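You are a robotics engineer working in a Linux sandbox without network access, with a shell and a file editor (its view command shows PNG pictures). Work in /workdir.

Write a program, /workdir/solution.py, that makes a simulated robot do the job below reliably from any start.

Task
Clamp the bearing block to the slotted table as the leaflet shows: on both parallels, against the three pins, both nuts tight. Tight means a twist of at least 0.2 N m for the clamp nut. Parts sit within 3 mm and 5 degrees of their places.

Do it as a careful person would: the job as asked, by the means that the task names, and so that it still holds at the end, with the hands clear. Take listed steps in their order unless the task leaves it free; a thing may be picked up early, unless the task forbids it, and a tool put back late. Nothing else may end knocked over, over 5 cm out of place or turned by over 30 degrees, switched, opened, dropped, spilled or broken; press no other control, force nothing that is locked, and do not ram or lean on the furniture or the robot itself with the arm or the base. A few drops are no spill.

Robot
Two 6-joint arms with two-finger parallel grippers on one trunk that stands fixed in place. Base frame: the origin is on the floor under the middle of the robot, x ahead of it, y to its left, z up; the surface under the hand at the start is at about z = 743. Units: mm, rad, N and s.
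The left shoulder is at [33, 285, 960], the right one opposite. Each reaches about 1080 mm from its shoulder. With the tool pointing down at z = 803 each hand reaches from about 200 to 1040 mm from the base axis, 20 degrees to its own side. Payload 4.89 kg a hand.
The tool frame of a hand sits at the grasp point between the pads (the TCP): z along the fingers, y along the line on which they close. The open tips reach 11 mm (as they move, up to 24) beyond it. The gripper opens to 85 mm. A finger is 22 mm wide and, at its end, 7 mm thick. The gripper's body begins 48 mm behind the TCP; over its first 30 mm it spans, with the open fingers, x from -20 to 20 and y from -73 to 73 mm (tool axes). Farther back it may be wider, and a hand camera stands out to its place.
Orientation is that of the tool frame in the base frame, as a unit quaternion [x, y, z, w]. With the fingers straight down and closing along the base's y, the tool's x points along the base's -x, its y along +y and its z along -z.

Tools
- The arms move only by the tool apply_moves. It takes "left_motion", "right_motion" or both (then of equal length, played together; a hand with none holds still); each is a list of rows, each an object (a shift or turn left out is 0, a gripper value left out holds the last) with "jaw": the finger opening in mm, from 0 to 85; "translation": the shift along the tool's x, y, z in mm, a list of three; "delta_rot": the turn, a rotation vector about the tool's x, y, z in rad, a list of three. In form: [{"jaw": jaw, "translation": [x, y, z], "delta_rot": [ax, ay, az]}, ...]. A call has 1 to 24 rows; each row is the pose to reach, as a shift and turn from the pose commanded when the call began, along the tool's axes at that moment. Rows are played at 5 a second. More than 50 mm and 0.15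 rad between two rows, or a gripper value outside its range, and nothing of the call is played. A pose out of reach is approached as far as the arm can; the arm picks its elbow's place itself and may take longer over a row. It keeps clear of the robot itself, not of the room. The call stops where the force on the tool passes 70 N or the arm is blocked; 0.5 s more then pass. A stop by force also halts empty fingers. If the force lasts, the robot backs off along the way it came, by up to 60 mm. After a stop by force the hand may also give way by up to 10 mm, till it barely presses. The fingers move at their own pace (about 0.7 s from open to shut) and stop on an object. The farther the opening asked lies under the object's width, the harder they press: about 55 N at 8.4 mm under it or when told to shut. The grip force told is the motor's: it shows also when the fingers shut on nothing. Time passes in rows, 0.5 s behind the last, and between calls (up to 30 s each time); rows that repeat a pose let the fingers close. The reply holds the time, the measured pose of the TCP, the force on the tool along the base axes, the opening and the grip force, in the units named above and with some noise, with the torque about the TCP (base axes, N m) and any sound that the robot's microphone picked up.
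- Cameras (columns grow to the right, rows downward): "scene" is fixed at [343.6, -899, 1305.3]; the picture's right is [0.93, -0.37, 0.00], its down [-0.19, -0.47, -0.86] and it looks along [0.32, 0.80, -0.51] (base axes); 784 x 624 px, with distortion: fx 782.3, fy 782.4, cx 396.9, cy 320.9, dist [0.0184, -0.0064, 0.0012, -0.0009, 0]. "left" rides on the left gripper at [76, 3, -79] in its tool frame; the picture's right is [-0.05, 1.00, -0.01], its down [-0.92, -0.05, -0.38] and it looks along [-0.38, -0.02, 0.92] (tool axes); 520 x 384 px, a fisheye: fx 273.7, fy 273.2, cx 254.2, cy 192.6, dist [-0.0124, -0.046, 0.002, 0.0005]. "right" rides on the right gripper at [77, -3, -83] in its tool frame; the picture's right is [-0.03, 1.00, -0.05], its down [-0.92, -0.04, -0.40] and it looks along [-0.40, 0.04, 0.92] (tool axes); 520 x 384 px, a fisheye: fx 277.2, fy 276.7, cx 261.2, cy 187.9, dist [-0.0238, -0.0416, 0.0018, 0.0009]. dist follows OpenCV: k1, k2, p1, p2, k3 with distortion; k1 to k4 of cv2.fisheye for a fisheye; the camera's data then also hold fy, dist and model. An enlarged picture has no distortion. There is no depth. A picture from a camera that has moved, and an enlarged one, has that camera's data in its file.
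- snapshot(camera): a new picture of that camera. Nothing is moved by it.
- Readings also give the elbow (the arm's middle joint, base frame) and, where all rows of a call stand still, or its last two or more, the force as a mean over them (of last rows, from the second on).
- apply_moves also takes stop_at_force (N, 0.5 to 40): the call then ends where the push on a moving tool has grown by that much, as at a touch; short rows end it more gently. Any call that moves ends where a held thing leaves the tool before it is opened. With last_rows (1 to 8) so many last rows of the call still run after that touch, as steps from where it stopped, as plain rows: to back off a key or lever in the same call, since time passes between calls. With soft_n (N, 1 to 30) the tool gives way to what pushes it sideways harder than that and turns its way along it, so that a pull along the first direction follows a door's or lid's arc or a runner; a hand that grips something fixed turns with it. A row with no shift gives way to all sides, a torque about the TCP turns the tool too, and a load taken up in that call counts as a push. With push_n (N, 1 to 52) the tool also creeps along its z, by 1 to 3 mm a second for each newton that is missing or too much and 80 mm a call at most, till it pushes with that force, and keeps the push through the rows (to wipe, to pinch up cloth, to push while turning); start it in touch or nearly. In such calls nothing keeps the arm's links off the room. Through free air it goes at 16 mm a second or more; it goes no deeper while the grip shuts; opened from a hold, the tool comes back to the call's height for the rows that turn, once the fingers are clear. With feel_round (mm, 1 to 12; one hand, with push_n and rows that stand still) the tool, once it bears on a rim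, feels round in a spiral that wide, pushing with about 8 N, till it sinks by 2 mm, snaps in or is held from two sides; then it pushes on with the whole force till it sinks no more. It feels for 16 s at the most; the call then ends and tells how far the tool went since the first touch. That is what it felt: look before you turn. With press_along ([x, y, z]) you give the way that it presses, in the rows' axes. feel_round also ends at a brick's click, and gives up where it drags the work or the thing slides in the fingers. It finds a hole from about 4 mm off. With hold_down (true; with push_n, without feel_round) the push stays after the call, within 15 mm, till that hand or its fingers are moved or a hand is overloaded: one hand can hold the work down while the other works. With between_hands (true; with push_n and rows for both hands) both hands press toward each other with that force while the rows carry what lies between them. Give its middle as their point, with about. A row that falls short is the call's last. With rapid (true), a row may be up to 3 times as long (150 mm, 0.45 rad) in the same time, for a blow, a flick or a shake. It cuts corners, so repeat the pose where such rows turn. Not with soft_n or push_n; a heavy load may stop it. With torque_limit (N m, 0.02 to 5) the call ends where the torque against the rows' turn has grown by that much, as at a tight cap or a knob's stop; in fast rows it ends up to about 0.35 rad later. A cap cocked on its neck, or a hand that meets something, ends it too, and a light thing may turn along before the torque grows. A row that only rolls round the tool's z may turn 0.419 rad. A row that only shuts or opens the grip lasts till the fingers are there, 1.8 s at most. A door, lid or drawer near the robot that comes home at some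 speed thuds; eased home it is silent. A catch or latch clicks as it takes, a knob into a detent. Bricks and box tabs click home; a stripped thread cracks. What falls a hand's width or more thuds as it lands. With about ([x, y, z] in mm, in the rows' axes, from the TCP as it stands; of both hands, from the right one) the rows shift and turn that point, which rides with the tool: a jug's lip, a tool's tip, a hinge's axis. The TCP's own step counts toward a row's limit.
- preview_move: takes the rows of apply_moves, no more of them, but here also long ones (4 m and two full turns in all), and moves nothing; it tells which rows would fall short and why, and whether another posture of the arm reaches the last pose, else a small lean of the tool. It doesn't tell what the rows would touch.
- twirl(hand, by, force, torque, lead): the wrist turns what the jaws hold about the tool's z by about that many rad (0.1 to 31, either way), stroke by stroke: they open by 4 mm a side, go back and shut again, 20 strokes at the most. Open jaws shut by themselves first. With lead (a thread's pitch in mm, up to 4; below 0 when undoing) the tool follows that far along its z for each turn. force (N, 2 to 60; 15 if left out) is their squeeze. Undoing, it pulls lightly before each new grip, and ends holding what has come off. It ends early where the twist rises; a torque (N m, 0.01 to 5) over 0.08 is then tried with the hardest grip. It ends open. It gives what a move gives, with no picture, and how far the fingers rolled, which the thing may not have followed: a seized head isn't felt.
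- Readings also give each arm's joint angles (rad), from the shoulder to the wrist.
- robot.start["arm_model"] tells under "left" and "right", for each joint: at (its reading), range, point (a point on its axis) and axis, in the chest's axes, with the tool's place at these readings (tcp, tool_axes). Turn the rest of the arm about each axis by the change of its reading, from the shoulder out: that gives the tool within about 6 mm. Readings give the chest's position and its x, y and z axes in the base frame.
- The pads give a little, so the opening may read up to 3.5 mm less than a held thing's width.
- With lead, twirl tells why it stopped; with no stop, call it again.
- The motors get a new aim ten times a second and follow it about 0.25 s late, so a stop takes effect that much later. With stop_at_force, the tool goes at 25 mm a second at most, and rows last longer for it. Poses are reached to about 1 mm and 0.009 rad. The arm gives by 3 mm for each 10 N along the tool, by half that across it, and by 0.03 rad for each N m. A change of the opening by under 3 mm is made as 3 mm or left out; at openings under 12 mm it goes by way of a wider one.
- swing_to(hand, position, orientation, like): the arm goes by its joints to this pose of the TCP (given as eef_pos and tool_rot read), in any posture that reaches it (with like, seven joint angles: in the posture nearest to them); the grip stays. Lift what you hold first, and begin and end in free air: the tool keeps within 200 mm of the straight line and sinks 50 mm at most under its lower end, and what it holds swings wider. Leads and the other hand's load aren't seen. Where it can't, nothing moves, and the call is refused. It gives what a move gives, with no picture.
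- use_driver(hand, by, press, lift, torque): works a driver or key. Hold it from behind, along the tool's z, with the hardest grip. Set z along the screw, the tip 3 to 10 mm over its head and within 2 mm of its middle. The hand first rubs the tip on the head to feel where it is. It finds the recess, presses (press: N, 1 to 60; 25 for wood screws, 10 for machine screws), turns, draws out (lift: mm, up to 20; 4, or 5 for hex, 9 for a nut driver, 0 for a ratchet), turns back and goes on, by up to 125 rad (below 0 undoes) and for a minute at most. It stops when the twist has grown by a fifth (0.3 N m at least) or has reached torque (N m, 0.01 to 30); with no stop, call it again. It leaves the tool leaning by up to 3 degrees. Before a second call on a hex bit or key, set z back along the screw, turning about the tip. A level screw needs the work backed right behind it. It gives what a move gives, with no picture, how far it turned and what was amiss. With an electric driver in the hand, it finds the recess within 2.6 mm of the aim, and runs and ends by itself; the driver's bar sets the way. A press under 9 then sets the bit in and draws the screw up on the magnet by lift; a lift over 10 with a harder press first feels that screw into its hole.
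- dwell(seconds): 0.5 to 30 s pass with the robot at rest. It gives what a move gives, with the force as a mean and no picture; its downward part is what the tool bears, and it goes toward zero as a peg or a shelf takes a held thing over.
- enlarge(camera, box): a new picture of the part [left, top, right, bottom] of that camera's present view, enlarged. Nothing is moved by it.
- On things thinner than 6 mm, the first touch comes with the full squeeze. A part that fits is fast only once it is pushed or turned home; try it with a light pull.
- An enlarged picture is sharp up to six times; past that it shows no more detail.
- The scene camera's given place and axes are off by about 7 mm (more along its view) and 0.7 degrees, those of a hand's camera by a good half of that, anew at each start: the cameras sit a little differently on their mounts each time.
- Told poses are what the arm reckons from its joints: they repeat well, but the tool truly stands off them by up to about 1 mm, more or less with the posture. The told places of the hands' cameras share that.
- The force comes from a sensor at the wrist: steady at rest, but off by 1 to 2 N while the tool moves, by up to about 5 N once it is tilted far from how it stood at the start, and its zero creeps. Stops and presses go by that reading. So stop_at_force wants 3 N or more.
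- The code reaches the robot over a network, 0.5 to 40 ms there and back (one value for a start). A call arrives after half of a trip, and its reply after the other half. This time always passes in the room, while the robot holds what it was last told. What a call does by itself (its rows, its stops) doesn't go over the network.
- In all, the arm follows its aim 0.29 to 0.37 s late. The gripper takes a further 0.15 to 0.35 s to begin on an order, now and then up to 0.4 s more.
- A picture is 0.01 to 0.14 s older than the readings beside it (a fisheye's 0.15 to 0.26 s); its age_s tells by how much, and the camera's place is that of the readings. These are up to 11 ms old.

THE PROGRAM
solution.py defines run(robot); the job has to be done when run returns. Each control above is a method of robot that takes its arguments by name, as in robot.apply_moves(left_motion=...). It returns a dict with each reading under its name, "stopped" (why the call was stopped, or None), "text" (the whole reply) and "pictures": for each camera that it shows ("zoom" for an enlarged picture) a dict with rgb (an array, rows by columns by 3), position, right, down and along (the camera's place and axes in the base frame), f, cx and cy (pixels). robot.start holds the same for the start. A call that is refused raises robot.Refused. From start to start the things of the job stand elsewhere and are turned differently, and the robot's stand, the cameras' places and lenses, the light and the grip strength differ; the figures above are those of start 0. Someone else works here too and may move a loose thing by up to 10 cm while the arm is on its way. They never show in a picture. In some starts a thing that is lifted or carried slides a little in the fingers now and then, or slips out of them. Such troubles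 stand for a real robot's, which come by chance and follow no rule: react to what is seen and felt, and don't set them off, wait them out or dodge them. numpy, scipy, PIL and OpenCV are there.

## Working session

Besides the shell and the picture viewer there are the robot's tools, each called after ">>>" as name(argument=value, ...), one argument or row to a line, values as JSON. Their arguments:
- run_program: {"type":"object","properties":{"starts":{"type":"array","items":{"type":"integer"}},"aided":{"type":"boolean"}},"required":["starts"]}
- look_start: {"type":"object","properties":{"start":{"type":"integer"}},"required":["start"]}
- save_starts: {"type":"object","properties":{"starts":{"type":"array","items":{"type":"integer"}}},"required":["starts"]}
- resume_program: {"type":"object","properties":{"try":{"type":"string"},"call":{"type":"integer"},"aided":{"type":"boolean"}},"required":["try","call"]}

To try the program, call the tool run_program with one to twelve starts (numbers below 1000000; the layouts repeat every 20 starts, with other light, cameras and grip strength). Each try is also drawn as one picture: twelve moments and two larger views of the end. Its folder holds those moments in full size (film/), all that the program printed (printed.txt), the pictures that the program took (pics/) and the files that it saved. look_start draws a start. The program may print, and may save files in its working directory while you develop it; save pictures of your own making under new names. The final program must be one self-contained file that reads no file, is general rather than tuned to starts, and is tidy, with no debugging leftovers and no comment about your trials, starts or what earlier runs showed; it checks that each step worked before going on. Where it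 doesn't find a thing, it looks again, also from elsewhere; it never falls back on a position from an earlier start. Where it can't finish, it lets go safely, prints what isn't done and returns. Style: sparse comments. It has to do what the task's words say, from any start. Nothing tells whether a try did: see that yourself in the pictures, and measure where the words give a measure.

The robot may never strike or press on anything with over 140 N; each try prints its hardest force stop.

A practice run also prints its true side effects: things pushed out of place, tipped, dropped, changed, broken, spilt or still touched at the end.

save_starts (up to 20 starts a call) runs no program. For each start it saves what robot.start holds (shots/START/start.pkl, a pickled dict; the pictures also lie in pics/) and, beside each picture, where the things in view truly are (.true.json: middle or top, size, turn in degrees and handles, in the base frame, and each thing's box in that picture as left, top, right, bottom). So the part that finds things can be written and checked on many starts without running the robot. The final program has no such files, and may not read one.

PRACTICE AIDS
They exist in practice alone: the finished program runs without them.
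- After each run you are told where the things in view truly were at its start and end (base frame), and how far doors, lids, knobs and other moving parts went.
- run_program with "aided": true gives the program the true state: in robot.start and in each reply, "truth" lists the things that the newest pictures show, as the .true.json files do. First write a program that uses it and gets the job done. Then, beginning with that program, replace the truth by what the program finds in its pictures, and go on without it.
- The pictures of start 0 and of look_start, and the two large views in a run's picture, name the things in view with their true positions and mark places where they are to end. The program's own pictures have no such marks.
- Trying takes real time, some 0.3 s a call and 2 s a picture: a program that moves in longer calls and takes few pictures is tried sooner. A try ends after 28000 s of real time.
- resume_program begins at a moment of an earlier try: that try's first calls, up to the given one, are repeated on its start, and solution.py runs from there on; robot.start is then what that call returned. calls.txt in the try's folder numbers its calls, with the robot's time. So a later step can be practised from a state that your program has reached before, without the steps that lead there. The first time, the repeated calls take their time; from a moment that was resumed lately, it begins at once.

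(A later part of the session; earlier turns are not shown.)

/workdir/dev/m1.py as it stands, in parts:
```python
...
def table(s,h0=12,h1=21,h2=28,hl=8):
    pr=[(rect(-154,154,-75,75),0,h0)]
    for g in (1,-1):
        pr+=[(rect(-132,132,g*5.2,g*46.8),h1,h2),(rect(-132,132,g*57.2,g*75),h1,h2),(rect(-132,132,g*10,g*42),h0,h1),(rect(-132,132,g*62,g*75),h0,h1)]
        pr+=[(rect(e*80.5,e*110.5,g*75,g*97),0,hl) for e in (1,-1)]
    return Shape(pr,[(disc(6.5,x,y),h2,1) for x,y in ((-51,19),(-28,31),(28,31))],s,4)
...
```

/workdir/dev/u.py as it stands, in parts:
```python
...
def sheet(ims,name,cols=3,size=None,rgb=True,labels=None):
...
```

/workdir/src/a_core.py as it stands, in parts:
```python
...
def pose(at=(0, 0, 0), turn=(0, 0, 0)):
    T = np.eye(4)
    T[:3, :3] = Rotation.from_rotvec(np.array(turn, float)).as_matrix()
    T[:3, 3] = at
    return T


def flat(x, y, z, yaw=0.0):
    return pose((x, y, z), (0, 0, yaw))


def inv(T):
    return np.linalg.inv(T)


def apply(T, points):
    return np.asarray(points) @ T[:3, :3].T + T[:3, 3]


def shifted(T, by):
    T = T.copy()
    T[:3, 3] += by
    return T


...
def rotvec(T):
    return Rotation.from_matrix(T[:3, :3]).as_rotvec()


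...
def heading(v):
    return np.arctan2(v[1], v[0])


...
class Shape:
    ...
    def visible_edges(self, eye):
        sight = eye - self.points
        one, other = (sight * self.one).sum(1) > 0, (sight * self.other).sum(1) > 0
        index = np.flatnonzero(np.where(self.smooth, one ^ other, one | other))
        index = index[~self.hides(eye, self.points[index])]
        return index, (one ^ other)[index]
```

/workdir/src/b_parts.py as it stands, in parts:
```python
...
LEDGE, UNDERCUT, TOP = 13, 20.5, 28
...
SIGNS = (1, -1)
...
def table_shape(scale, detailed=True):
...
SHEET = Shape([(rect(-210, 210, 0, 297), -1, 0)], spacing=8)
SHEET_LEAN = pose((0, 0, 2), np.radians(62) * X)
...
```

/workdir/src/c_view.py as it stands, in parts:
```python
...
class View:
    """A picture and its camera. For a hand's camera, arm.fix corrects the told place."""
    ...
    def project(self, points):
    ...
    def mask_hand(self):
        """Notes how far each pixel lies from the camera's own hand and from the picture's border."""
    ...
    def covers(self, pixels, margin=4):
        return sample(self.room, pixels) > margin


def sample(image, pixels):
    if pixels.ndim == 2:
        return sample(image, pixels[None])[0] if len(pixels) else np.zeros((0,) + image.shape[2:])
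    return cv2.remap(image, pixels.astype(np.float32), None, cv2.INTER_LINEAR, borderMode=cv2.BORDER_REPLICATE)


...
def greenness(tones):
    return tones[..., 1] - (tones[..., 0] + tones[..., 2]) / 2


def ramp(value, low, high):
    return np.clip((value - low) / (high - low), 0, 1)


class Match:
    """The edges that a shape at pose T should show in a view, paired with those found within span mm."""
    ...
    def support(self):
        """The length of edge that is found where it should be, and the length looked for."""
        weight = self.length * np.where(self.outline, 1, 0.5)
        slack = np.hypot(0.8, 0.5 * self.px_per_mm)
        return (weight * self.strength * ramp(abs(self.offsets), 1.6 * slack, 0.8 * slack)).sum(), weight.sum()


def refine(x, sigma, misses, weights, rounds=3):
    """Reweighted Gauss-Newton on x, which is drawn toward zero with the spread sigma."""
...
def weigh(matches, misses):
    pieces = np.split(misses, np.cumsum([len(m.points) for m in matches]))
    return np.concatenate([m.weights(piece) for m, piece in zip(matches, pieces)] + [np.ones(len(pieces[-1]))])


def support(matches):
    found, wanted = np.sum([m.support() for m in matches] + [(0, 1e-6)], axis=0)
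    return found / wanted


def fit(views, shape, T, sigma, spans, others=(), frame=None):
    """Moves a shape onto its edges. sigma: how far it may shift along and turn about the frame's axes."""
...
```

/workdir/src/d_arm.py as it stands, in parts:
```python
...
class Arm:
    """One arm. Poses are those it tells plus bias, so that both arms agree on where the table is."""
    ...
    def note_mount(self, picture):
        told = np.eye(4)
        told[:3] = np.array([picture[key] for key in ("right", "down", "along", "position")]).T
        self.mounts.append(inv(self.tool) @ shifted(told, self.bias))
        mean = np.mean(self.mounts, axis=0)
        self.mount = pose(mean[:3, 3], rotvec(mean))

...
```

View /workdir/v/a.png

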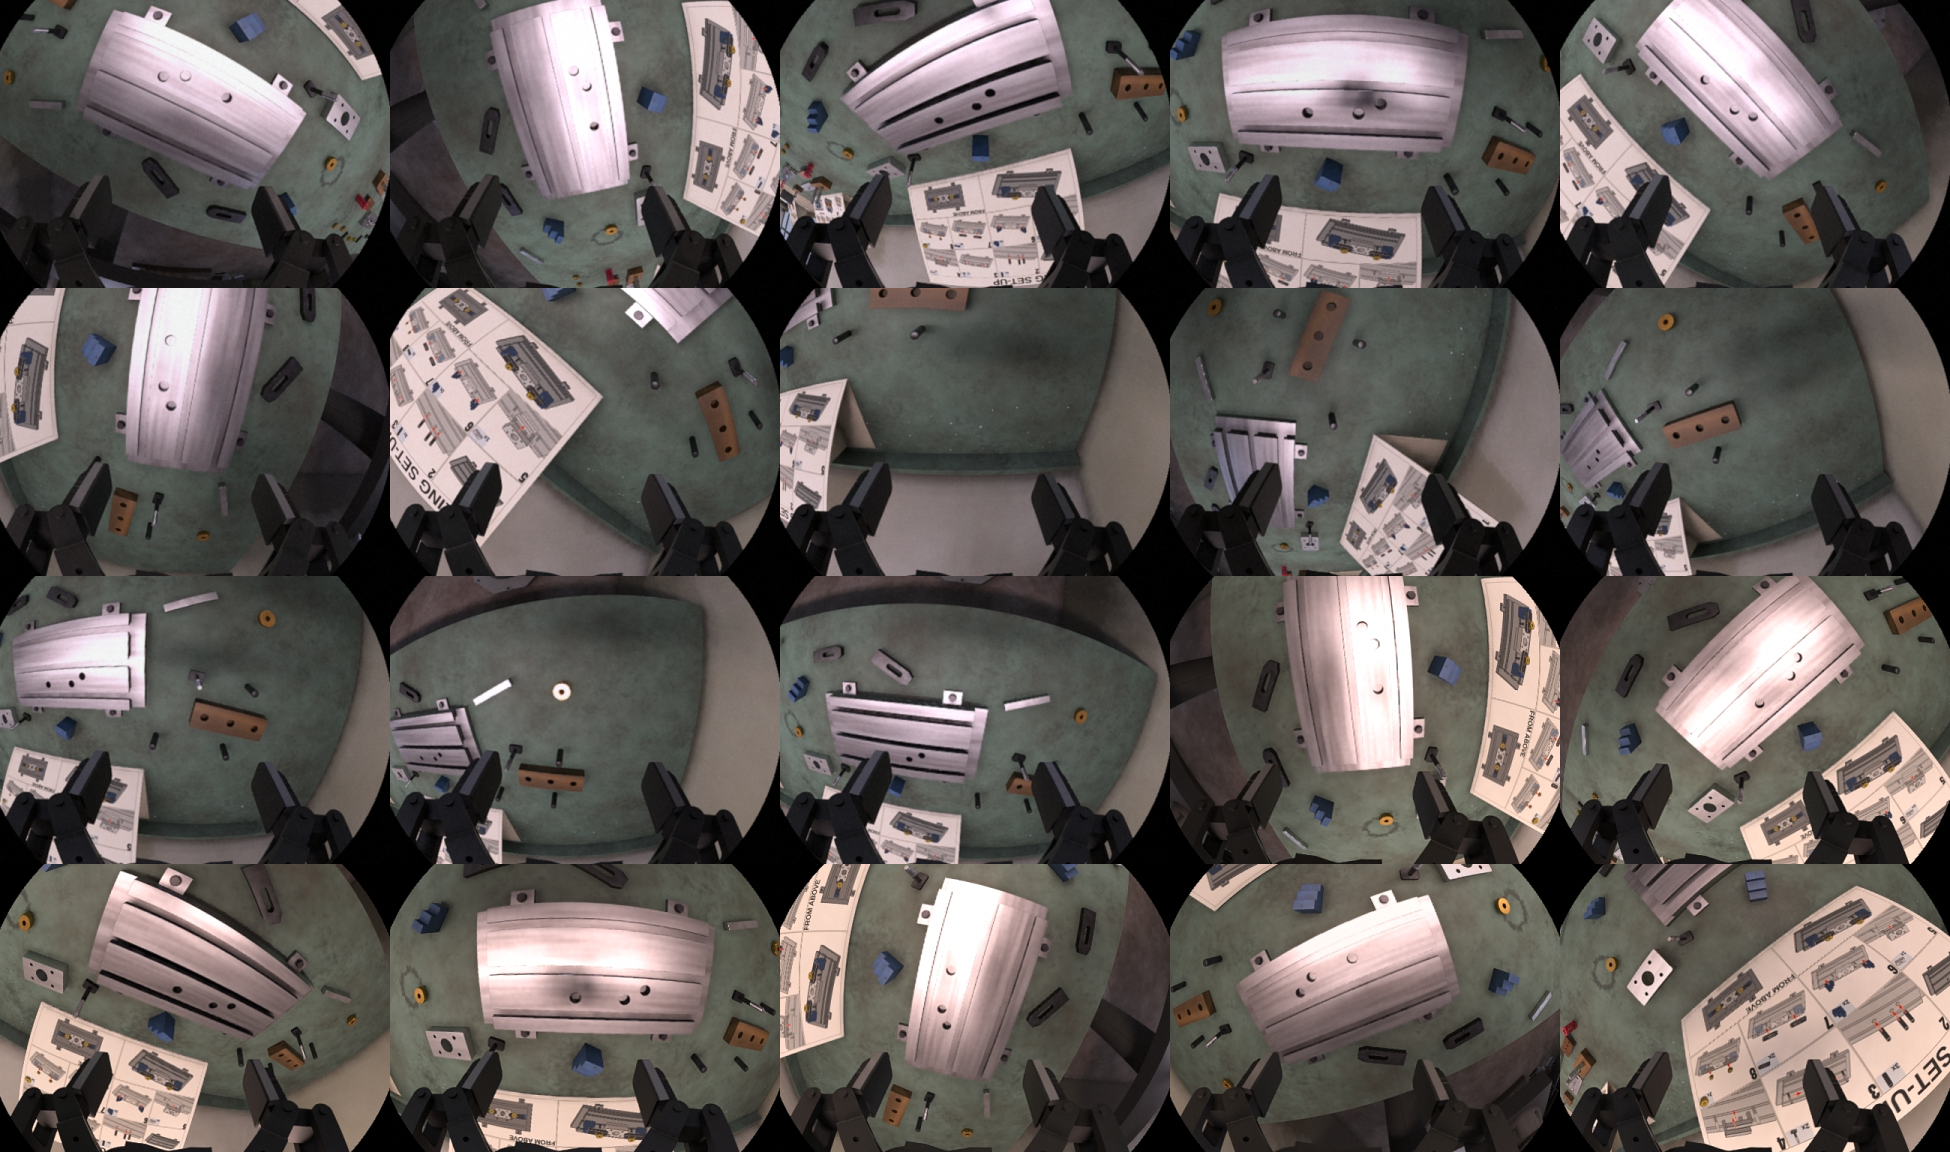

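>>> run_program(
  starts=[0,2,3,4,8,11,12,14,17,18,19,29],
  aided=true,
)

```text
start 0: the program ran to its end; ended at 100 s after 63 calls; force stops 0; side effects: none; picture: runs/006_start0/film.png
truly, at the start (base frame, mm): bearing block middle [831.0, -288.0, 754.0], turned -15.0 degrees; stop pin middle [710.0, 297.0, 765.0], turned 15.0 degrees; stop pin middle [768.0, 244.0, 765.0], turned -179.0 degrees; stop pin middle [640.0, 154.0, 765.0], turned 120.0 degrees; tee bolt middle [766.0, 141.0, 779.0], turned -96.0 degrees; ground parallel middle [651.0, 233.0, 751.0], turned 47.0 degrees; stepped packer middle [879.0, -81.0, 766.0], turned -59.0 degrees; slotted strap middle [538.0, 14.0, 750.0], turned 122.0 degrees; tee bolt middle [730.0, -281.0, 779.0], turned -54.0 degrees; ground parallel middle [574.0, -96.0, 751.0], turned 122.0 degrees; stepped packer middle [542.0, -228.0, 766.0], turned 114.0 degrees; slotted strap middle [753.0, -389.0, 750.0], turned 30.0 degrees; clamp nut middle [713.0, 367.0, 751.0], turned -63.0 degrees; clamp nut middle [757.0, -515.0, 751.0], turned -17.0 degrees; leaflet middle [1041.0, -155.0, 876.0], turned -91.0 degrees; die spring middle [729.0, -596.0, 768.0], turned -99.0 degrees
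truly, at the end (base frame, mm): bearing block middle [831.0, -288.0, 754.0], turned -15.0 degrees; stop pin middle [710.0, 297.0, 765.0], turned 15.0 degrees; stop pin middle [768.0, 244.0, 765.0], turned -179.0 degrees; stop pin middle [640.0, 154.0, 765.0], turned 120.0 degrees; tee bolt middle [766.0, 141.0, 779.0], turned -96.0 degrees; ground parallel middle [651.0, 233.0, 751.0], turned 47.0 degrees; stepped packer middle [879.0, -81.0, 766.0], turned -59.0 degrees; slotted strap middle [538.0, 14.0, 750.0], turned 122.0 degrees; tee bolt middle [730.0, -281.0, 779.0], turned -54.0 degrees; ground parallel middle [574.0, -96.0, 751.0], turned 122.0 degrees; stepped packer middle [542.0, -228.0, 766.0], turned 114.0 degrees; slotted strap middle [753.0, -389.0, 750.0], turned 30.0 degrees; clamp nut middle [713.0, 367.0, 751.0], turned -63.0 degrees; clamp nut middle [757.0, -515.0, 751.0], turned -17.0 degrees
0.62 [744. -56.] -89.99999999999999 1.06
78.5196487903595

start 2: the program ran to its end; ended at 97 s after 63 calls; force stops 0; side effects: none; picture: runs/006_start2/film.png
truly, at the start (base frame, mm): bearing block middle [928.0, -78.0, 753.0], turned 48.0 degrees; stop pin middle [713.0, 559.0, 773.0], turned -82.0 degrees; stop pin middle [799.0, 444.0, 764.0], turned 77.0 degrees; stop pin middle [886.0, 234.0, 764.0], turned 14.0 degrees; tee bolt middle [656.0, 498.0, 778.0], turned -67.0 degrees; ground parallel middle [531.0, 235.0, 750.0], turned 54.0 degrees; stepped packer middle [692.0, 395.0, 765.0], turned 180.0 degrees; slotted strap middle [602.0, 399.0, 749.0], turned 139.0 degrees; tee bolt middle [873.0, 114.0, 778.0], turned -112.0 degrees; ground parallel middle [565.0, 120.0, 750.0], turned -123.0 degrees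; stepped packer middle [881.0, 31.0, 765.0], turned -171.0 degrees; slotted strap middle [615.0, 30.0, 749.0], turned -1.0 degrees; clamp nut middle [586.0, 589.0, 750.0], turned 27.0 degrees; clamp nut middle [805.0, -152.0, 750.0], turned 4.0 degrees; dowel block middle [719.0, 512.0, 754.0], turned -82.0 degrees; stripper nut middle [736.0, -365.0, 749.0], turned 103.0 degrees
truly, at the end (base frame, mm): bearing block middle [928.0, -78.0, 753.0], turned 48.0 degrees; stop pin middle [713.0, 559.0, 773.0], turned -82.0 degrees; stop pin middle [799.0, 444.0, 764.0], turned 77.0 degrees; stop pin middle [886.0, 234.0, 764.0], turned 14.0 degrees; tee bolt middle [656.0, 498.0, 778.0], turned -67.0 degrees; ground parallel middle [531.0, 235.0, 750.0], turned 54.0 degrees; stepped packer middle [692.0, 395.0, 765.0], turned 180.0 degrees; slotted strap middle [602.0, 399.0, 749.0], turned 139.0 degrees; tee bolt middle [873.0, 114.0, 778.0], turned -112.0 degrees; ground parallel middle [565.0, 120.0, 750.0], turned -123.0 degrees; stepped packer middle [881.0, 31.0, 765.0], turned -171.0 degrees; slotted strap middle [615.0, 30.0, 749.0], turned -1.0 degrees; clamp nut middle [586.0, 589.0, 750.0], turned 27.0 degrees; clamp nut middle [805.0, -152.0, 750.0], turned 4.0 degrees
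0.61 [720. 208.] -77.5 1.06
75.1911563873291

start 3: the program ran to its end; ended at 97 s after 63 calls; force stops 0; side effects: none; picture: runs/006_start3/film.png
truly, at the start (base frame, mm): bearing block middle [794.0, -234.0, 741.0], turned 18.0 degrees; stop pin middle [636.0, 373.0, 751.0], turned -134.0 degrees; stop pin middle [648.0, 302.0, 751.0], turned -103.0 degrees; stop pin middle [693.0, 261.0, 751.0], turned 79.0 degrees; tee bolt middle [566.0, 264.0, 764.0], turned -106.0 degrees; ground parallel middle [827.0, 242.0, 738.0], turned -99.0 degrees; stepped packer middle [837.0, 333.0, 752.0], turned 19.0 degrees; slotted strap middle [544.0, 120.0, 737.0], turned 84.0 degrees; tee bolt middle [757.0, -182.0, 764.0], turned -95.0 degrees; ground parallel middle [588.0, 5.0, 738.0], turned 63.0 degrees; stepped packer middle [572.0, -78.0, 752.0], turned -109.0 degrees; slotted strap middle [618.0, -219.0, 737.0], turned 31.0 degrees; clamp nut middle [634.0, 433.0, 738.0], turned 18.0 degrees; clamp nut middle [723.0, -208.0, 738.0], turned 178.0 degrees; dowel block middle [744.0, 313.0, 742.0], turned -48.0 degrees; die spring middle [715.0, -409.0, 757.0], turned -109.0 degrees
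truly, at the end (base frame, mm): bearing block middle [794.0, -234.0, 741.0], turned 18.0 degrees; stop pin middle [636.0, 373.0, 751.0], turned -134.0 degrees; stop pin middle [648.0, 302.0, 751.0], turned -103.0 degrees; stop pin middle [693.0, 261.0, 751.0], turned 79.0 degrees; tee bolt middle [566.0, 264.0, 764.0], turned -106.0 degrees; ground parallel middle [827.0, 242.0, 738.0], turned -99.0 degrees; stepped packer middle [837.0, 333.0, 752.0], turned 19.0 degrees; slotted strap middle [544.0, 120.0, 737.0], turned 84.0 degrees; tee bolt middle [757.0, -182.0, 764.0], turned -95.0 degrees; ground parallel middle [588.0, 5.0, 738.0], turned 63.0 degrees; stepped packer middle [572.0, -78.0, 752.0], turned -109.0 degrees; slotted strap middle [618.0, -219.0, 737.0], turned 31.0 degrees; clamp nut middle [634.0, 433.0, 738.0], turned 18.0 degrees; clamp nut middle [723.0, -208.0, 738.0], turned 178.0 degrees
0.65 [684.  72.] -85.0 0.98
72.09910488128662

start 4: the program ran to its end; ended at 96 s after 63 calls; force stops 0; side effects: none; picture: runs/006_start4/film.png
truly, at the start (base frame, mm): bearing block middle [761.0, -455.0, 753.0], turned -171.0 degrees; stop pin middle [791.0, 91.0, 764.0], turned -115.0 degrees; stop pin middle [736.0, 156.0, 771.0], turned -108.0 degrees; stop pin middle [906.0, 113.0, 764.0], turned 146.0 degrees; tee bolt middle [660.0, 113.0, 776.0], turned -92.0 degrees; ground parallel middle [505.0, -17.0, 750.0], turned 148.0 degrees; stepped packer middle [614.0, 164.0, 765.0], turned 175.0 degrees; slotted strap middle [510.0, 70.0, 749.0], turned -155.0 degrees; tee bolt middle [595.0, -382.0, 776.0], turned -118.0 degrees; ground parallel middle [475.0, -184.0, 750.0], turned -105.0 degrees; stepped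 packer middle [417.0, -339.0, 765.0], turned 92.0 degrees; slotted strap middle [490.0, -338.0, 749.0], turned 110.0 degrees; clamp nut middle [777.0, 253.0, 750.0], turned 122.0 degrees; clamp nut middle [719.0, -352.0, 750.0], turned -95.0 degrees; dowel block middle [736.0, 156.0, 754.0], turned -108.0 degrees; leaflet middle [937.0, -144.0, 876.0], turned -86.0 degrees
truly, at the end (base frame, mm): bearing block middle [761.0, -455.0, 753.0], turned -171.0 degrees; stop pin middle [791.0, 91.0, 764.0], turned -115.0 degrees; stop pin middle [736.0, 156.0, 771.0], turned -108.0 degrees; stop pin middle [906.0, 113.0, 764.0], turned 146.0 degrees; tee bolt middle [660.0, 113.0, 776.0], turned -92.0 degrees; ground parallel middle [505.0, -17.0, 750.0], turned 148.0 degrees; stepped packer middle [614.0, 164.0, 765.0], turned 175.0 degrees; slotted strap middle [510.0, 70.0, 749.0], turned -155.0 degrees; tee bolt middle [595.0, -382.0, 776.0], turned -118.0 degrees; ground parallel middle [475.0, -184.0, 750.0], turned -105.0 degrees; stepped packer middle [417.0, -339.0, 765.0], turned 92.0 degrees; slotted strap middle [490.0, -338.0, 749.0], turned 110.0 degrees; clamp nut middle [777.0, 253.0, 750.0], turned 122.0 degrees; clamp nut middle [719.0, -352.0, 750.0], turned -95.0 degrees
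0.69 [644. -88.] -95.0 0.98
71.14863610267639

start 8: the program ran to its end; ended at 97 s after 63 calls; force stops 0; side effects: none; picture: runs/006_start8/film.png
truly, at the start (base frame, mm): bearing block middle [904.0, -217.0, 748.0], turned -85.0 degrees; stop pin middle [655.0, 182.0, 758.0], turned 142.0 degrees; stop pin middle [730.0, 146.0, 758.0], turned 70.0 degrees; stop pin middle [918.0, 113.0, 758.0], turned -87.0 degrees; tee bolt middle [747.0, 222.0, 771.0], turned -90.0 degrees; ground parallel middle [599.0, 50.0, 745.0], turned 170.0 degrees; stepped packer middle [729.0, 418.0, 759.0], turned -110.0 degrees; slotted strap middle [634.0, 117.0, 744.0], turned -26.0 degrees; tee bolt middle [690.0, -255.0, 771.0], turned -65.0 degrees; ground parallel middle [1034.0, -257.0, 745.0], turned -52.0 degrees; stepped packer middle [688.0, -362.0, 759.0], turned 99.0 degrees; slotted strap middle [618.0, -204.0, 744.0], turned 172.0 degrees; clamp nut middle [630.0, 246.0, 745.0], turned 148.0 degrees; clamp nut middle [661.0, -467.0, 745.0], turned 132.0 degrees
truly, at the end (base frame, mm): bearing block middle [904.0, -217.0, 748.0], turned -85.0 degrees; stop pin middle [655.0, 182.0, 758.0], turned 142.0 degrees; stop pin middle [730.0, 146.0, 758.0], turned 70.0 degrees; stop pin middle [918.0, 113.0, 758.0], turned -87.0 degrees; tee bolt middle [747.0, 222.0, 771.0], turned -90.0 degrees; ground parallel middle [599.0, 50.0, 745.0], turned 170.0 degrees; stepped packer middle [729.0, 418.0, 759.0], turned -110.0 degrees; slotted strap middle [634.0, 117.0, 744.0], turned -26.0 degrees; tee bolt middle [690.0, -255.0, 771.0], turned -65.0 degrees; ground parallel middle [1034.0, -257.0, 745.0], turned -52.0 degrees;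 stepped packer middle [688.0, -362.0, 759.0], turned 99.0 degrees; slotted strap middle [618.0, -204.0, 744.0], turned 172.0 degrees; clamp nut middle [630.0, 246.0, 745.0], turned 148.0 degrees; clamp nut middle [661.0, -467.0, 745.0], turned 132.0 degrees
0.69 [776. -44.] -89.99999999999999 0.98
73.9653627872467

start 11: the program ran to its end; ended at 98 s after 63 calls; force stops 0; side effects: none; picture: runs/006_start11/film.png
truly, at the start (base frame, mm): bearing block middle [921.0, -108.0, 744.0], turned -175.0 degrees; stop pin middle [796.0, 471.0, 755.0], turned -84.0 degrees; stop pin middle [781.0, 420.0, 755.0], turned -44.0 degrees; stop pin middle [797.0, 161.0, 755.0], turned 158.0 degrees; tee bolt middle [585.0, 335.0, 768.0], turned -80.0 degrees; ground parallel middle [488.0, 172.0, 741.0], turned -163.0 degrees; stepped packer middle [513.0, 416.0, 756.0], turned -15.0 degrees; slotted strap middle [639.0, 287.0, 740.0], turned -20.0 degrees; tee bolt middle [815.0, -159.0, 768.0], turned -77.0 degrees; ground parallel middle [823.0, 103.0, 741.0], turned 158.0 degrees; stepped packer middle [828.0, -68.0, 756.0], turned 109.0 degrees; slotted strap middle [511.0, 71.0, 740.0], turned 18.0 degrees; clamp nut middle [604.0, 396.0, 741.0], turned 67.0 degrees; clamp nut middle [653.0, -195.0, 741.0], turned 78.0 degrees; dowel block middle [709.0, 368.0, 745.0], turned -59.0 degrees
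truly, at the end (base frame, mm): bearing block middle [921.0, -108.0, 744.0], turned -175.0 degrees; stop pin middle [796.0, 471.0, 755.0], turned -84.0 degrees; stop pin middle [781.0, 420.0, 755.0], turned -44.0 degrees; stop pin middle [797.0, 161.0, 755.0], turned 158.0 degrees; tee bolt middle [585.0, 335.0, 768.0], turned -80.0 degrees; ground parallel middle [488.0, 172.0, 741.0], turned -163.0 degrees; stepped packer middle [513.0, 416.0, 756.0], turned -15.0 degrees; slotted strap middle [639.0, 287.0, 740.0], turned -20.0 degrees; tee bolt middle [815.0, -159.0, 768.0], turned -77.0 degrees; ground parallel middle [823.0, 103.0, 741.0], turned 158.0 degrees; stepped packer middle [828.0, -68.0, 756.0], turned 109.0 degrees; slotted strap middle [511.0, 71.0, 740.0], turned 18.0 degrees; clamp nut middle [604.0, 396.0, 741.0], turned 67.0 degrees; clamp nut middle [653.0, -195.0, 741.0], turned 78.0 degrees
0.65 [688. 104.] -77.5 1.02
82.10420298576355

start 12: the program ran to its end; ended at 96 s after 63 calls; force stops 0; side effects: none; picture: runs/006_start12/film.png
truly, at the start (base frame, mm): bearing block middle [709.0, -322.0, 751.0], turned 109.0 degrees; stop pin middle [663.0, 301.0, 763.0], turned -60.0 degrees; stop pin middle [744.0, 90.0, 763.0], turned 165.0 degrees; stop pin middle [768.0, -1.0, 763.0], turned -79.0 degrees; tee bolt middle [498.0, 92.0, 776.0], turned -72.0 degrees; ground parallel middle [393.0, 11.0, 748.0], turned -120.0 degrees; stepped packer middle [852.0, 254.0, 764.0], turned -46.0 degrees; slotted strap middle [451.0, -92.0, 747.0], turned -178.0 degrees; tee bolt middle [563.0, -247.0, 776.0], turned -88.0 degrees; ground parallel middle [455.0, 202.0, 748.0], turned -134.0 degrees; stepped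 packer middle [637.0, -275.0, 764.0], turned -7.0 degrees; slotted strap middle [501.0, -269.0, 747.0], turned -14.0 degrees; clamp nut middle [531.0, 188.0, 748.0], turned 110.0 degrees; clamp nut middle [547.0, -363.0, 748.0], turned -41.0 degrees; dowel block middle [687.0, 218.0, 752.0], turned -147.0 degrees; leaflet middle [913.0, -26.0, 874.0], turned -101.0 degrees
truly, at the end (base frame, mm): bearing block middle [709.0, -322.0, 751.0], turned 109.0 degrees; stop pin middle [663.0, 301.0, 763.0], turned -60.0 degrees; stop pin middle [744.0, 90.0, 763.0], turned 165.0 degrees; stop pin middle [768.0, -1.0, 763.0], turned -79.0 degrees; tee bolt middle [498.0, 92.0, 776.0], turned -72.0 degrees; ground parallel middle [393.0, 11.0, 748.0], turned -120.0 degrees; stepped packer middle [852.0, 254.0, 764.0], turned -46.0 degrees; slotted strap middle [451.0, -92.0, 747.0], turned -178.0 degrees; tee bolt middle [563.0, -247.0, 776.0], turned -88.0 degrees; ground parallel middle [455.0, 202.0, 748.0], turned -134.0 degrees; stepped packer middle [637.0, -275.0, 764.0], turned -7.0 degrees; slotted strap middle [501.0, -269.0, 747.0], turned -14.0 degrees; clamp nut middle [531.0, 188.0, 748.0], turned 110.0 degrees; clamp nut middle [547.0, -363.0, 748.0], turned -41.0 degrees; die spring middle [488.0, -543.0, 765.0], turned -146.0 degrees; stripper nut middle [403.0, -598.0, 749.0], turned 131.0 degrees
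0.66 [584. -64.] -97.5 1.06
81.38638234138489

start 14: the program ran to its end; ended at 99 s after 63 calls; force stops 0; side effects: none; picture: runs/006_start14/film.png
truly, at the start (base frame, mm): bearing block middle [768.0, -316.0, 747.0], turned -124.0 degrees; stop pin middle [995.0, 179.0, 758.0], turned -19.0 degrees; stop pin middle [846.0, 164.0, 765.0], turned 167.0 degrees; stop pin middle [754.0, 134.0, 758.0], turned 149.0 degrees; tee bolt middle [782.0, 174.0, 771.0], turned -122.0 degrees; ground parallel middle [640.0, 187.0, 745.0], turned -68.0 degrees; stepped packer middle [778.0, 314.0, 759.0], turned -46.0 degrees; slotted strap middle [577.0, 1.0, 744.0], turned -2.0 degrees; tee bolt middle [649.0, -270.0, 771.0], turned -99.0 degrees; ground parallel middle [586.0, -167.0, 745.0], turned 29.0 degrees; stepped packer middle [658.0, -486.0, 759.0], turned -28.0 degrees; slotted strap middle [841.0, -460.0, 744.0], turned -101.0 degrees; clamp nut middle [707.0, 197.0, 745.0], turned 61.0 degrees; clamp nut middle [703.0, -440.0, 745.0], turned -28.0 degrees; die spring middle [608.0, -527.0, 763.0], turned -63.0 degrees; dowel block middle [846.0, 164.0, 748.0], turned -70.0 degrees
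truly, at the end (base frame, mm): bearing block middle [768.0, -316.0, 747.0], turned -124.0 degrees; stop pin middle [995.0, 179.0, 758.0], turned -19.0 degrees; stop pin middle [846.0, 164.0, 765.0], turned 167.0 degrees; stop pin middle [754.0, 134.0, 758.0], turned 149.0 degrees; tee bolt middle [782.0, 174.0, 771.0], turned -122.0 degrees; ground parallel middle [640.0, 187.0, 745.0], turned -68.0 degrees; stepped packer middle [778.0, 314.0, 759.0], turned -46.0 degrees; slotted strap middle [577.0, 1.0, 744.0], turned -2.0 degrees; tee bolt middle [649.0, -270.0, 771.0], turned -99.0 degrees; ground parallel middle [586.0, -167.0, 745.0], turned 29.0 degrees; stepped packer middle [658.0, -486.0, 759.0], turned -28.0 degrees; slotted strap middle [841.0, -460.0, 744.0], turned -101.0 degrees; clamp nut middle [707.0, 197.0, 745.0], turned 61.0 degrees; clamp nut middle [703.0, -440.0, 745.0], turned -28.0 degrees; die spring middle [608.0, -527.0, 763.0], turned -63.0 degrees
0.7 [744. -48.] -100.0 0.98
80.81967210769653

start 17: the program ran to its end; ended at 96 s after 63 calls; force stops 0; side effects: none; picture: runs/006_start17/film.png
truly, at the start (base frame, mm): bearing block middle [984.0, -220.0, 751.0], turned 107.0 degrees; stop pin middle [957.0, 241.0, 762.0], turned -67.0 degrees; stop pin middle [793.0, 254.0, 762.0], turned 175.0 degrees; stop pin middle [929.0, 107.0, 762.0], turned 45.0 degrees; tee bolt middle [843.0, 267.0, 775.0], turned -91.0 degrees; ground parallel middle [684.0, 73.0, 748.0], turned -59.0 degrees; stepped packer middle [657.0, 163.0, 763.0], turned -36.0 degrees; slotted strap middle [637.0, 366.0, 747.0], turned 56.0 degrees; tee bolt middle [900.0, -172.0, 775.0], turned -66.0 degrees; ground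 parallel middle [589.0, -23.0, 748.0], turned -111.0 degrees; stepped packer middle [647.0, -202.0, 763.0], turned 145.0 degrees; slotted strap middle [905.0, 16.0, 747.0], turned -39.0 degrees; clamp nut middle [748.0, 244.0, 748.0], turned 5.0 degrees; clamp nut middle [720.0, -384.0, 748.0], turned -124.0 degrees; dowel block middle [890.0, 298.0, 752.0], turned -91.0 degrees
truly, at the end (base frame, mm): bearing block middle [984.0, -220.0, 751.0], turned 107.0 degrees; stop pin middle [957.0, 241.0, 762.0], turned -67.0 degrees; stop pin middle [793.0, 254.0, 762.0], turned 175.0 degrees; stop pin middle [929.0, 107.0, 762.0], turned 45.0 degrees; tee bolt middle [843.0, 267.0, 775.0], turned -91.0 degrees; ground parallel middle [684.0, 73.0, 748.0], turned -59.0 degrees; stepped packer middle [657.0, 163.0, 763.0], turned -36.0 degrees; slotted strap middle [637.0, 366.0, 747.0], turned 56.0 degrees; tee bolt middle [900.0, -172.0, 775.0], turned -66.0 degrees; ground parallel middle [589.0, -23.0, 748.0], turned -111.0 degrees; stepped packer middle [647.0, -202.0, 763.0], turned 145.0 degrees; slotted strap middle [905.0, 16.0, 747.0], turned -39.0 degrees; clamp nut middle [748.0, 244.0, 748.0], turned 5.0 degrees; clamp nut middle [720.0, -384.0, 748.0], turned -124.0 degrees
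0.67 [796.  36.] -89.99999999999999 1.06
67.02051758766174

start 18: the program ran to its end; ended at 99 s after 63 calls; force stops 0; side effects: none; picture: runs/006_start18/film.png
truly, at the start (base frame, mm): bearing block middle [754.0, -540.0, 746.0], turned -116.0 degrees; stop pin middle [1027.0, 83.0, 758.0], turned 130.0 degrees; stop pin middle [947.0, -36.0, 758.0], turned 69.0 degrees; stop pin middle [818.0, 39.0, 758.0], turned -115.0 degrees; tee bolt middle [696.0, 52.0, 772.0], turned -78.0 degrees; ground parallel middle [611.0, -36.0, 743.0], turned -168.0 degrees; stepped packer middle [685.0, 104.0, 759.0], turned 115.0 degrees; slotted strap middle [586.0, 20.0, 742.0], turned -137.0 degrees; tee bolt middle [774.0, -420.0, 772.0], turned -88.0 degrees; ground parallel middle [617.0, -133.0, 743.0], turned 16.0 degrees; stepped packer middle [599.0, -323.0, 759.0], turned 46.0 degrees; slotted strap middle [599.0, -470.0, 742.0], turned -14.0 degrees; clamp nut middle [816.0, 240.0, 743.0], turned 139.0 degrees; clamp nut middle [638.0, -615.0, 743.0], turned -6.0 degrees; die spring middle [609.0, -676.0, 761.0], turned -147.0 degrees; guide pillar middle [686.0, -718.0, 792.0], turned -50.0 degrees
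truly, at the end (base frame, mm): bearing block middle [754.0, -540.0, 746.0], turned -116.0 degrees; stop pin middle [1027.0, 83.0, 758.0], turned 130.0 degrees; stop pin middle [947.0, -36.0, 758.0], turned 69.0 degrees; stop pin middle [818.0, 39.0, 758.0], turned -115.0 degrees; tee bolt middle [696.0, 52.0, 772.0], turned -78.0 degrees; ground parallel middle [611.0, -36.0, 743.0], turned -168.0 degrees; stepped packer middle [685.0, 104.0, 759.0], turned 115.0 degrees; slotted strap middle [586.0, 20.0, 742.0], turned -137.0 degrees; tee bolt middle [774.0, -420.0, 772.0], turned -88.0 degrees; ground parallel middle [617.0, -133.0, 743.0], turned 16.0 degrees; stepped packer middle [599.0, -323.0, 759.0], turned 46.0 degrees; slotted strap middle [599.0, -470.0, 742.0], turned -14.0 degrees; clamp nut middle [816.0, 240.0, 743.0], turned 139.0 degrees; clamp nut middle [638.0, -615.0, 743.0], turned -6.0 degrees
0.68 [ 748. -176.] -100.0 1.06
77.25431990623474

start 19: the program ran to its end; ended at 94 s after 63 calls; force stops 0; side effects: none; picture: runs/006_start19/film.png
truly, at the start (base frame, mm): bearing block middle [704.0, -321.0, 748.0], turned -20.0 degrees; stop pin middle [679.0, 184.0, 759.0], turned 141.0 degrees; stop pin middle [835.0, 118.0, 759.0], turned 118.0 degrees; stop pin middle [543.0, 71.0, 759.0], turned 108.0 degrees; tee bolt middle [633.0, 117.0, 772.0], turned -92.0 degrees; ground parallel middle [826.0, -379.0, 745.0], turned -2.0 degrees; stepped packer middle [459.0, 72.0, 760.0], turned -171.0 degrees; slotted strap middle [475.0, -158.0, 744.0], turned 92.0 degrees; tee bolt middle [523.0, -196.0, 772.0], turned -116.0 degrees; ground parallel middle [428.0, -91.0, 745.0], turned 81.0 degrees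; stepped packer middle [765.0, -214.0, 760.0], turned -104.0 degrees; slotted strap middle [515.0, 11.0, 744.0], turned 127.0 degrees; clamp nut middle [612.0, 227.0, 745.0], turned 88.0 degrees; clamp nut middle [608.0, -420.0, 745.0], turned -8.0 degrees; dowel block middle [753.0, 202.0, 749.0], turned -88.0 degrees
truly, at the end (base frame, mm): bearing block middle [704.0, -321.0, 748.0], turned -20.0 degrees; stop pin middle [679.0, 184.0, 759.0], turned 141.0 degrees; stop pin middle [835.0, 118.0, 759.0], turned 118.0 degrees; stop pin middle [543.0, 71.0, 759.0], turned 108.0 degrees; tee bolt middle [633.0, 117.0, 772.0], turned -92.0 degrees; ground parallel middle [826.0, -379.0, 745.0], turned -2.0 degrees; stepped packer middle [459.0, 72.0, 760.0], turned -171.0 degrees; slotted strap middle [475.0, -158.0, 744.0], turned 92.0 degrees; tee bolt middle [523.0, -196.0, 772.0], turned -116.0 degrees; ground parallel middle [428.0, -91.0, 745.0], turned 81.0 degrees; stepped packer middle [765.0, -214.0, 760.0], turned -104.0 degrees; slotted strap middle [515.0, 11.0, 744.0], turned 127.0 degrees; clamp nut middle [612.0, 227.0, 745.0], turned 88.0 degrees; clamp nut middle [608.0, -420.0, 745.0], turned -8.0 degrees; die spring middle [511.0, -576.0, 761.0], turned -146.0 degrees
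0.68 [636. -88.] -97.5 1.02
64.72681021690369

start 29: the program ran to its end; ended at 97 s after 63 calls; force stops 0; side effects: none; picture: runs/006_start29/film.png
truly, at the start (base frame, mm): bearing block middle [842.0, -385.0, 744.0], turned 104.0 degrees; stop pin middle [905.0, 190.0, 755.0], turned -73.0 degrees; stop pin middle [686.0, 151.0, 755.0], turned -78.0 degrees; stop pin middle [850.0, -19.0, 755.0], turned 5.0 degrees; tee bolt middle [716.0, 92.0, 769.0], turned -117.0 degrees; ground parallel middle [627.0, 125.0, 741.0], turned -93.0 degrees; stepped packer middle [744.0, 259.0, 756.0], turned -109.0 degrees; slotted strap middle [555.0, 63.0, 740.0], turned -66.0 degrees; tee bolt middle [569.0, -326.0, 769.0], turned -101.0 degrees; ground parallel middle [525.0, -219.0, 741.0], turned 168.0 degrees; stepped packer middle [643.0, -440.0, 756.0], turned 37.0 degrees; slotted strap middle [534.0, -128.0, 740.0], turned -26.0 degrees; clamp nut middle [711.0, 186.0, 741.0], turned -178.0 degrees; clamp nut middle [731.0, -445.0, 741.0], turned 157.0 degrees; dowel block middle [813.0, 113.0, 745.0], turned -64.0 degrees; die spring middle [634.0, -595.0, 758.0], turned -102.0 degrees
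truly, at the end (base frame, mm): bearing block middle [842.0, -385.0, 744.0], turned 104.0 degrees; stop pin middle [905.0, 190.0, 755.0], turned -73.0 degrees; stop pin middle [686.0, 151.0, 755.0], turned -78.0 degrees; stop pin middle [850.0, -19.0, 755.0], turned 5.0 degrees; tee bolt middle [716.0, 92.0, 769.0], turned -117.0 degrees; ground parallel middle [627.0, 125.0, 741.0], turned -93.0 degrees; stepped packer middle [744.0, 259.0, 756.0], turned -109.0 degrees; slotted strap middle [555.0, 63.0, 740.0], turned -66.0 degrees; tee bolt middle [569.0, -326.0, 769.0], turned -101.0 degrees; ground parallel middle [525.0, -219.0, 741.0], turned 168.0 degrees; stepped packer middle [643.0, -440.0, 756.0], turned 37.0 degrees; slotted strap middle [534.0, -128.0, 740.0], turned -26.0 degrees; clamp nut middle [711.0, 186.0, 741.0], turned -178.0 degrees; clamp nut middle [731.0, -445.0, 741.0], turned 157.0 degrees
0.71 [ 700. -108.] -92.5 1.02
79.25470733642578
```

```bash
cd /workdir
cat > src/e_find.py <<'E'


# ---------------------------------------------------------------- finding the table and the leaflet

def ground(x0, x1, y0, y1, z, step):
    grid = np.mgrid[x0:x1:step, y0:y1:step].transpose(1, 2, 0)
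    return np.dstack([grid, np.full(grid.shape[:2], float(z))])


def rough_table(views, bench):
    """The best place for a grey plate with green all round it: its merit, pose and scale."""
    grid = ground(300, 1100, -600, 600, bench + LEDGE, 4)
    grey, seen = np.zeros((2,) + grid.shape[:2])
    for view in views:
        pixels = view.project(grid)
        covered, green = view.covers(pixels, 12), sample(greenness(view.tones), pixels)
        least, usual = np.percentile(green[covered], [8, 70])
        grey += covered * (2 * ramp(green, usual, least) - 1)
        seen += covered
    grey = np.float32(grey / np.maximum(seen, 1))
    places = []
    for yaw, scale in itertools.product(np.radians(np.arange(-135, -44, 2.5)), (0.93, 0.97, 1.01, 1.05)):
        local = abs(apply(flat(0, 0, 0, -yaw), ground(-200, 201, -200, 201, 0, 4)))
        beyond = np.maximum(local[..., 0] - 154 * scale, local[..., 1] - 75 * scale) - 2
        inside, outside = (-40 < beyond) & (beyond < 0), (0 < beyond) & (beyond < 30)
        kernel = np.float32(inside / inside.sum() - outside / outside.sum()) / 2
        merit = cv2.filter2D(grey, -1, kernel, borderType=cv2.BORDER_CONSTANT)
        best = np.unravel_index(merit.argmax(), merit.shape)
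        places.append((merit[best], flat(*grid[best][:2], bench, yaw), scale))
    return max(places, key=lambda place: place[0])


def calibrate(views, arms, table, scale, spans, touches=()):
    """Fits the table's pose and scale together with each camera's seat and each arm's bias.

    touches: (arm, told height of its fingertips on the table's top).
    """
    plain, detailed = table_shape(1, False), table_shape(1)
    sigma = [20, 20, 10, 0.1, 0.05] + ([4] * 3 + [0.01] * 3 + [0.3] * 3) * len(arms)
    x = np.concatenate([np.zeros(5)] + [np.r_[arm.fix[:3, 3], rotvec(arm.fix), arm.bias] for arm in arms])

    def adopt(y):
        for arm, own in zip(arms, y[5:].reshape(-1, 9)):
            arm.fix, arm.bias = pose(own[:3], own[3:6]), own[6:]
        return table @ flat(*y[:4]) @ np.diag([scale + y[4]] * 3 + [1])

    def misses(y):
        T = adopt(y)
        felt = [(height + arm.bias[2] - apply(T, TOP * Z)[2]) / 0.01 for arm, height in touches]
        return np.concatenate([m.misses(T) for m in matches] + [felt])

    for span in spans:
        coarse = span > 3.5
        matches = [Match(view, plain if coarse else detailed, adopt(x), span, outline_only=coarse) for view in views]
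        x = refine(x, sigma, misses, lambda values: weigh(matches, values))
    adopt(x)
    return table @ flat(*x[:4]), scale + x[4], min(support([m for m in matches if m.view.arm is arm]) for arm in arms)


def find_leaflet(views, table):
    """The leaning sheet behind the table: light just inside its border, darker just outside."""
    up, along = np.linspace(10, 150, 8), np.linspace(-200, 200, 16)
    inside, outside = (np.array([[side * (210 + out), v, 0] for v in up for side in SIGNS]
                                + [[u, -out, 0] for u in along]) for out in (-10, 10))
    spots = apply(table, ground(-200, 300, 120, 360, 0, 10)).reshape(-1, 1, 3)
    places = []
    for yaw in heading(table[:3, 0]) + np.radians(np.arange(-24, 25, 3)):
        T = flat(0, 0, 0, yaw) @ SHEET_LEAN
        merit = 0
        for view in views:
            a, b = (view.project(spots + apply(T, ring)) for ring in (inside, outside))
            step = (sample(view.tones, a) - sample(view.tones, b))[..., 0]
            merit += (np.clip(step, -0.6, 0.6) * (view.covers(a) & view.covers(b))).sum(1)
        places.append((merit.max(), shifted(T, spots[merit.argmax(), 0])))
    T = max(places, key=lambda place: place[0])[1]
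    return fit(views, SHEET, T, (20, 20, 1, 0.03, 0, 0.1), (12, 8, 5, 3, 2), frame=T @ inv(SHEET_LEAN))
E
cat > dev/off.py <<'E'
import glob,time,sys
from dev.u import *
exec(''.join(open(f).read() for f in sorted(glob.glob('/workdir/src/*.py'))))
np.set_printoptions(suppress=True,linewidth=170,precision=2)
RUNS=sorted(glob.glob('/workdir/runs/00[56]_*'),key=lambda r:int(r.split('start')[1]))
def load(run):
    st,L=pickle.load(open(run+'/log.pkl','rb'))
    class R: start=st
    arms={n:Arm(R,n) for n in ('left','right')}; V=[]; truth={}
    for tag,n,rd,p,tr in L:
        a=arms[n]; a.reading=rd; a.note_mount(p); v=View(p,a); v.tag=tag; V.append(v)
        for t in tr or []: truth[t['name'],tuple(t['centre'])]=t
    for t in st['truth']: truth[t['name'],tuple(t['centre'])]=t
    return list(arms.values()),V,list(truth.values())
def loadcal(run):
    arms,V,truth=load(run); c=pickle.load(open(run+'/cal.pkl','rb'))
    for a,(f,b) in zip(arms,c['arms']): a.fix,a.bias=f,b
    for v in V: v.mask_hand()
    return arms,V,truth,c['T'],c['s'],c['leaf']
def overlay(v,items,k=2,mask=False):
    im=(255*(v.rgb/255.)**.7).astype(np.uint8)
    if mask: im[(v.room>0)&(v.room<1.2)]=(0,255,255)
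    im=cv2.resize(im,None,fx=k,fy=k,interpolation=cv2.INTER_CUBIC)
    for S,T in items:
        i,o=S.visible_edges(apply(inv(T),v.eye))
        for p in (v.project(apply(T,S.points[i]))+.5)*k-.5: cv2.circle(im,tuple((p*16).astype(int)),6,(255,0,0),-1,cv2.LINE_AA,4)
    return im
E
cat > dev/t1.py <<'E'
exec(open('dev/off.py').read())
for run in RUNS:
    arms,V,truth=load(run); t0=time.time()
    m,T,s=rough_table(V[:2],740); t1=time.time()
    C=[v for v in V if v.tag=='cal']
    T,s,q=calibrate(C,arms,T,s,(12,9,6,4,3,2,1.5,1,1)); t2=time.time()
    Lf,ql=find_leaflet(V[:2]+C[1::2],T); t3=time.time()
    sz=np.mean([t['size'][0]/{'bearing block':90,'ground parallel':80,'slotted strap':76}[t['name']] for t in truth if t['name'] in('bearing block','ground parallel','slotted strap')])
    z=np.mean([t['foot_top_z'][0] for t in truth if t['name']!='stop pin'])
    rad=[]
    for a in arms:
        mx=np.mean([v.rgb.mean(2) for v in V if v.arm is a],0)[:200]; v=[v for v in V if v.arm is a][0]
        yy,xx=np.nonzero(mx<12); rad.append(np.hypot(xx-v.centre[0],yy-v.centre[1]).min()/v.focal[0])
    l=inv(T)@Lf
    print(run[-7:],'z %.1f/%.1f s %.3f/%.3f q %.2f'%(T[2,3],z,s,sz,q),arms[0].fix[:3,3].round(1),arms[1].fix[:3,3].round(1),arms[0].bias.round(1),'L',l[:3,3].round(),np.degrees([heading(l[:3,0]),np.arcsin(l[2,1])]).round(),'%.2f'%ql,np.round(rad,2))
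    pickle.dump(dict(arms=[(a.fix,a.bias) for a in arms],T=T,s=s,leaf=Lf),open(run+'/cal.pkl','wb'))
print(t1-t0,t2-t1,t3-t2)
for v in V: v.mask_hand()
sheet([overlay(V[i],[(table_shape(s),T),(SHEET,Lf)],mask=True) for i in (4,19)],'a',2,(910,672))
E
python3 -m dev.t1
```

```text
_start0 z 741.9/744.2 s 1.043/1.040 q 0.71 [ 1.3 -2.1  4.4] [-2.6  1.6 -1.6] [-0.2  0.2  0.4] L [ 99. 206.   5.] [-1. 60.] 0.98 [1.03 1.02]
_start1 z 741.5/742.6 s 1.074/1.070 q 0.70 [0.1 2.4 9.2] [ 1.2  3.7 -4.5] [ 0.6 -0.4  0.8] L [ 57. 224.   6.] [-1. 60.] 0.99 [1.06 1.06]
_start2 z 740.9/742.5 s 1.057/1.050 q 0.68 [ 0.2  7.5 -7.9] [-2.7 -2.9  3.2] [ 0.   0.3 -0.3] L [-77. 222.   7.] [-4. 61.] 0.95 [1.05 1.12]
_start3 z 729.2/731.9 s 0.967/0.960 q 0.70 [ 1.6 -0.5 -0. ] [-1.8  1.  -1.4] [-0.2  0.2 -0.2] L [ 77. 213.   7.] [ 0. 61.] 0.97 [1.06 1.05]
_start4 z 742.0/744.9 s 0.959/0.950 q 0.67 [-5.9  5.6  2.7] [ 2.6  3.1 -2. ] [0.1 0.3 0. ] L [ 46. 198.   7.] [ 8. 60.] 0.94 [1.07 1.15]
_start7 z 732.8/735.5 s 1.063/1.057 q 0.73 [0.7 1.8 1.6] [ 1.2 -3.3 13.8] [-0.  -0.  -0.4] L [ 48. 171.   5.] [-0. 61.] 0.96 [1.07 1.04]
_start8 z 736.1/738.6 s 0.972/0.963 q 0.63 [-5.3 -1.2 -0.1] [-2.9 -0.3  2.4] [-0.5  0.3  0.6] L [-83. 220.   7.] [-3. 60.] 0.92 [1.04 1.06]
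start11 z 733.6/734.5 s 0.982/0.975 q 0.70 [1.4 4.3 6.9] [  1.1   3.2 -12.4] [-0.4  0.7  0.4] L [-54. 204.   6.] [ 3. 62.] 0.95 [1.12 1.05]
start12 z 739.2/741.9 s 1.036/1.012 q 0.37 [ 1.2 -2.1  7.3] [-0.5 -6.7 -2.8] [-3.9 -1.6  0.2] L [-78. 221.   9.] [-4. 63.] 0.62 [1.07 1.1 ]
start14 z 736.6/738.5 s 0.955/0.948 q 0.71 [-1.6  3.4  2.8] [-0.7 -1.6 -1.1] [-0.2  0.2  0.1] L [ 88. 219.   7.] [-4. 60.] 0.99 [1.07 1.04]
start17 z 740.3/740.6 s 1.010/1.012 q 0.69 [-5.2  3.2 -1.7] [-1.2 -2.3  6.6] [0.4 0.5 1. ] L [-95. 207.   6.] [ 4. 60.] 0.95 [1.02 1.07]
start18 z 734.8/737.0 s 1.048/1.050 q 0.71 [-1.4  0.5 14.2] [ -2.4   3.4 -11.5] [0.1 0.  0.5] L [-63. 202.   6.] [ 0. 60.] 0.98 [1.06 1.08]
start19 z 736.4/738.9 s 1.000/1.000 q 0.70 [-0.5  1.6  1.8] [-1.2 -0.8 -3.9] [-0.3 -0.  -0.5] L [  8. 227.   6.] [-0. 60.] 1.00 [1.06 1.07]
start29 z 734.3/735.3 s 1.005/1.000 q 0.64 [-2.9  4.9 -4.7] [-2.1  4.7 -8.1] [-0.1  0.7  0.2] L [ -9. 192.   6.] [ 6. 62.] 0.95 [1.03 1.06]
0.4302177429199219 0.7478530406951904 0.8223845958709717
```

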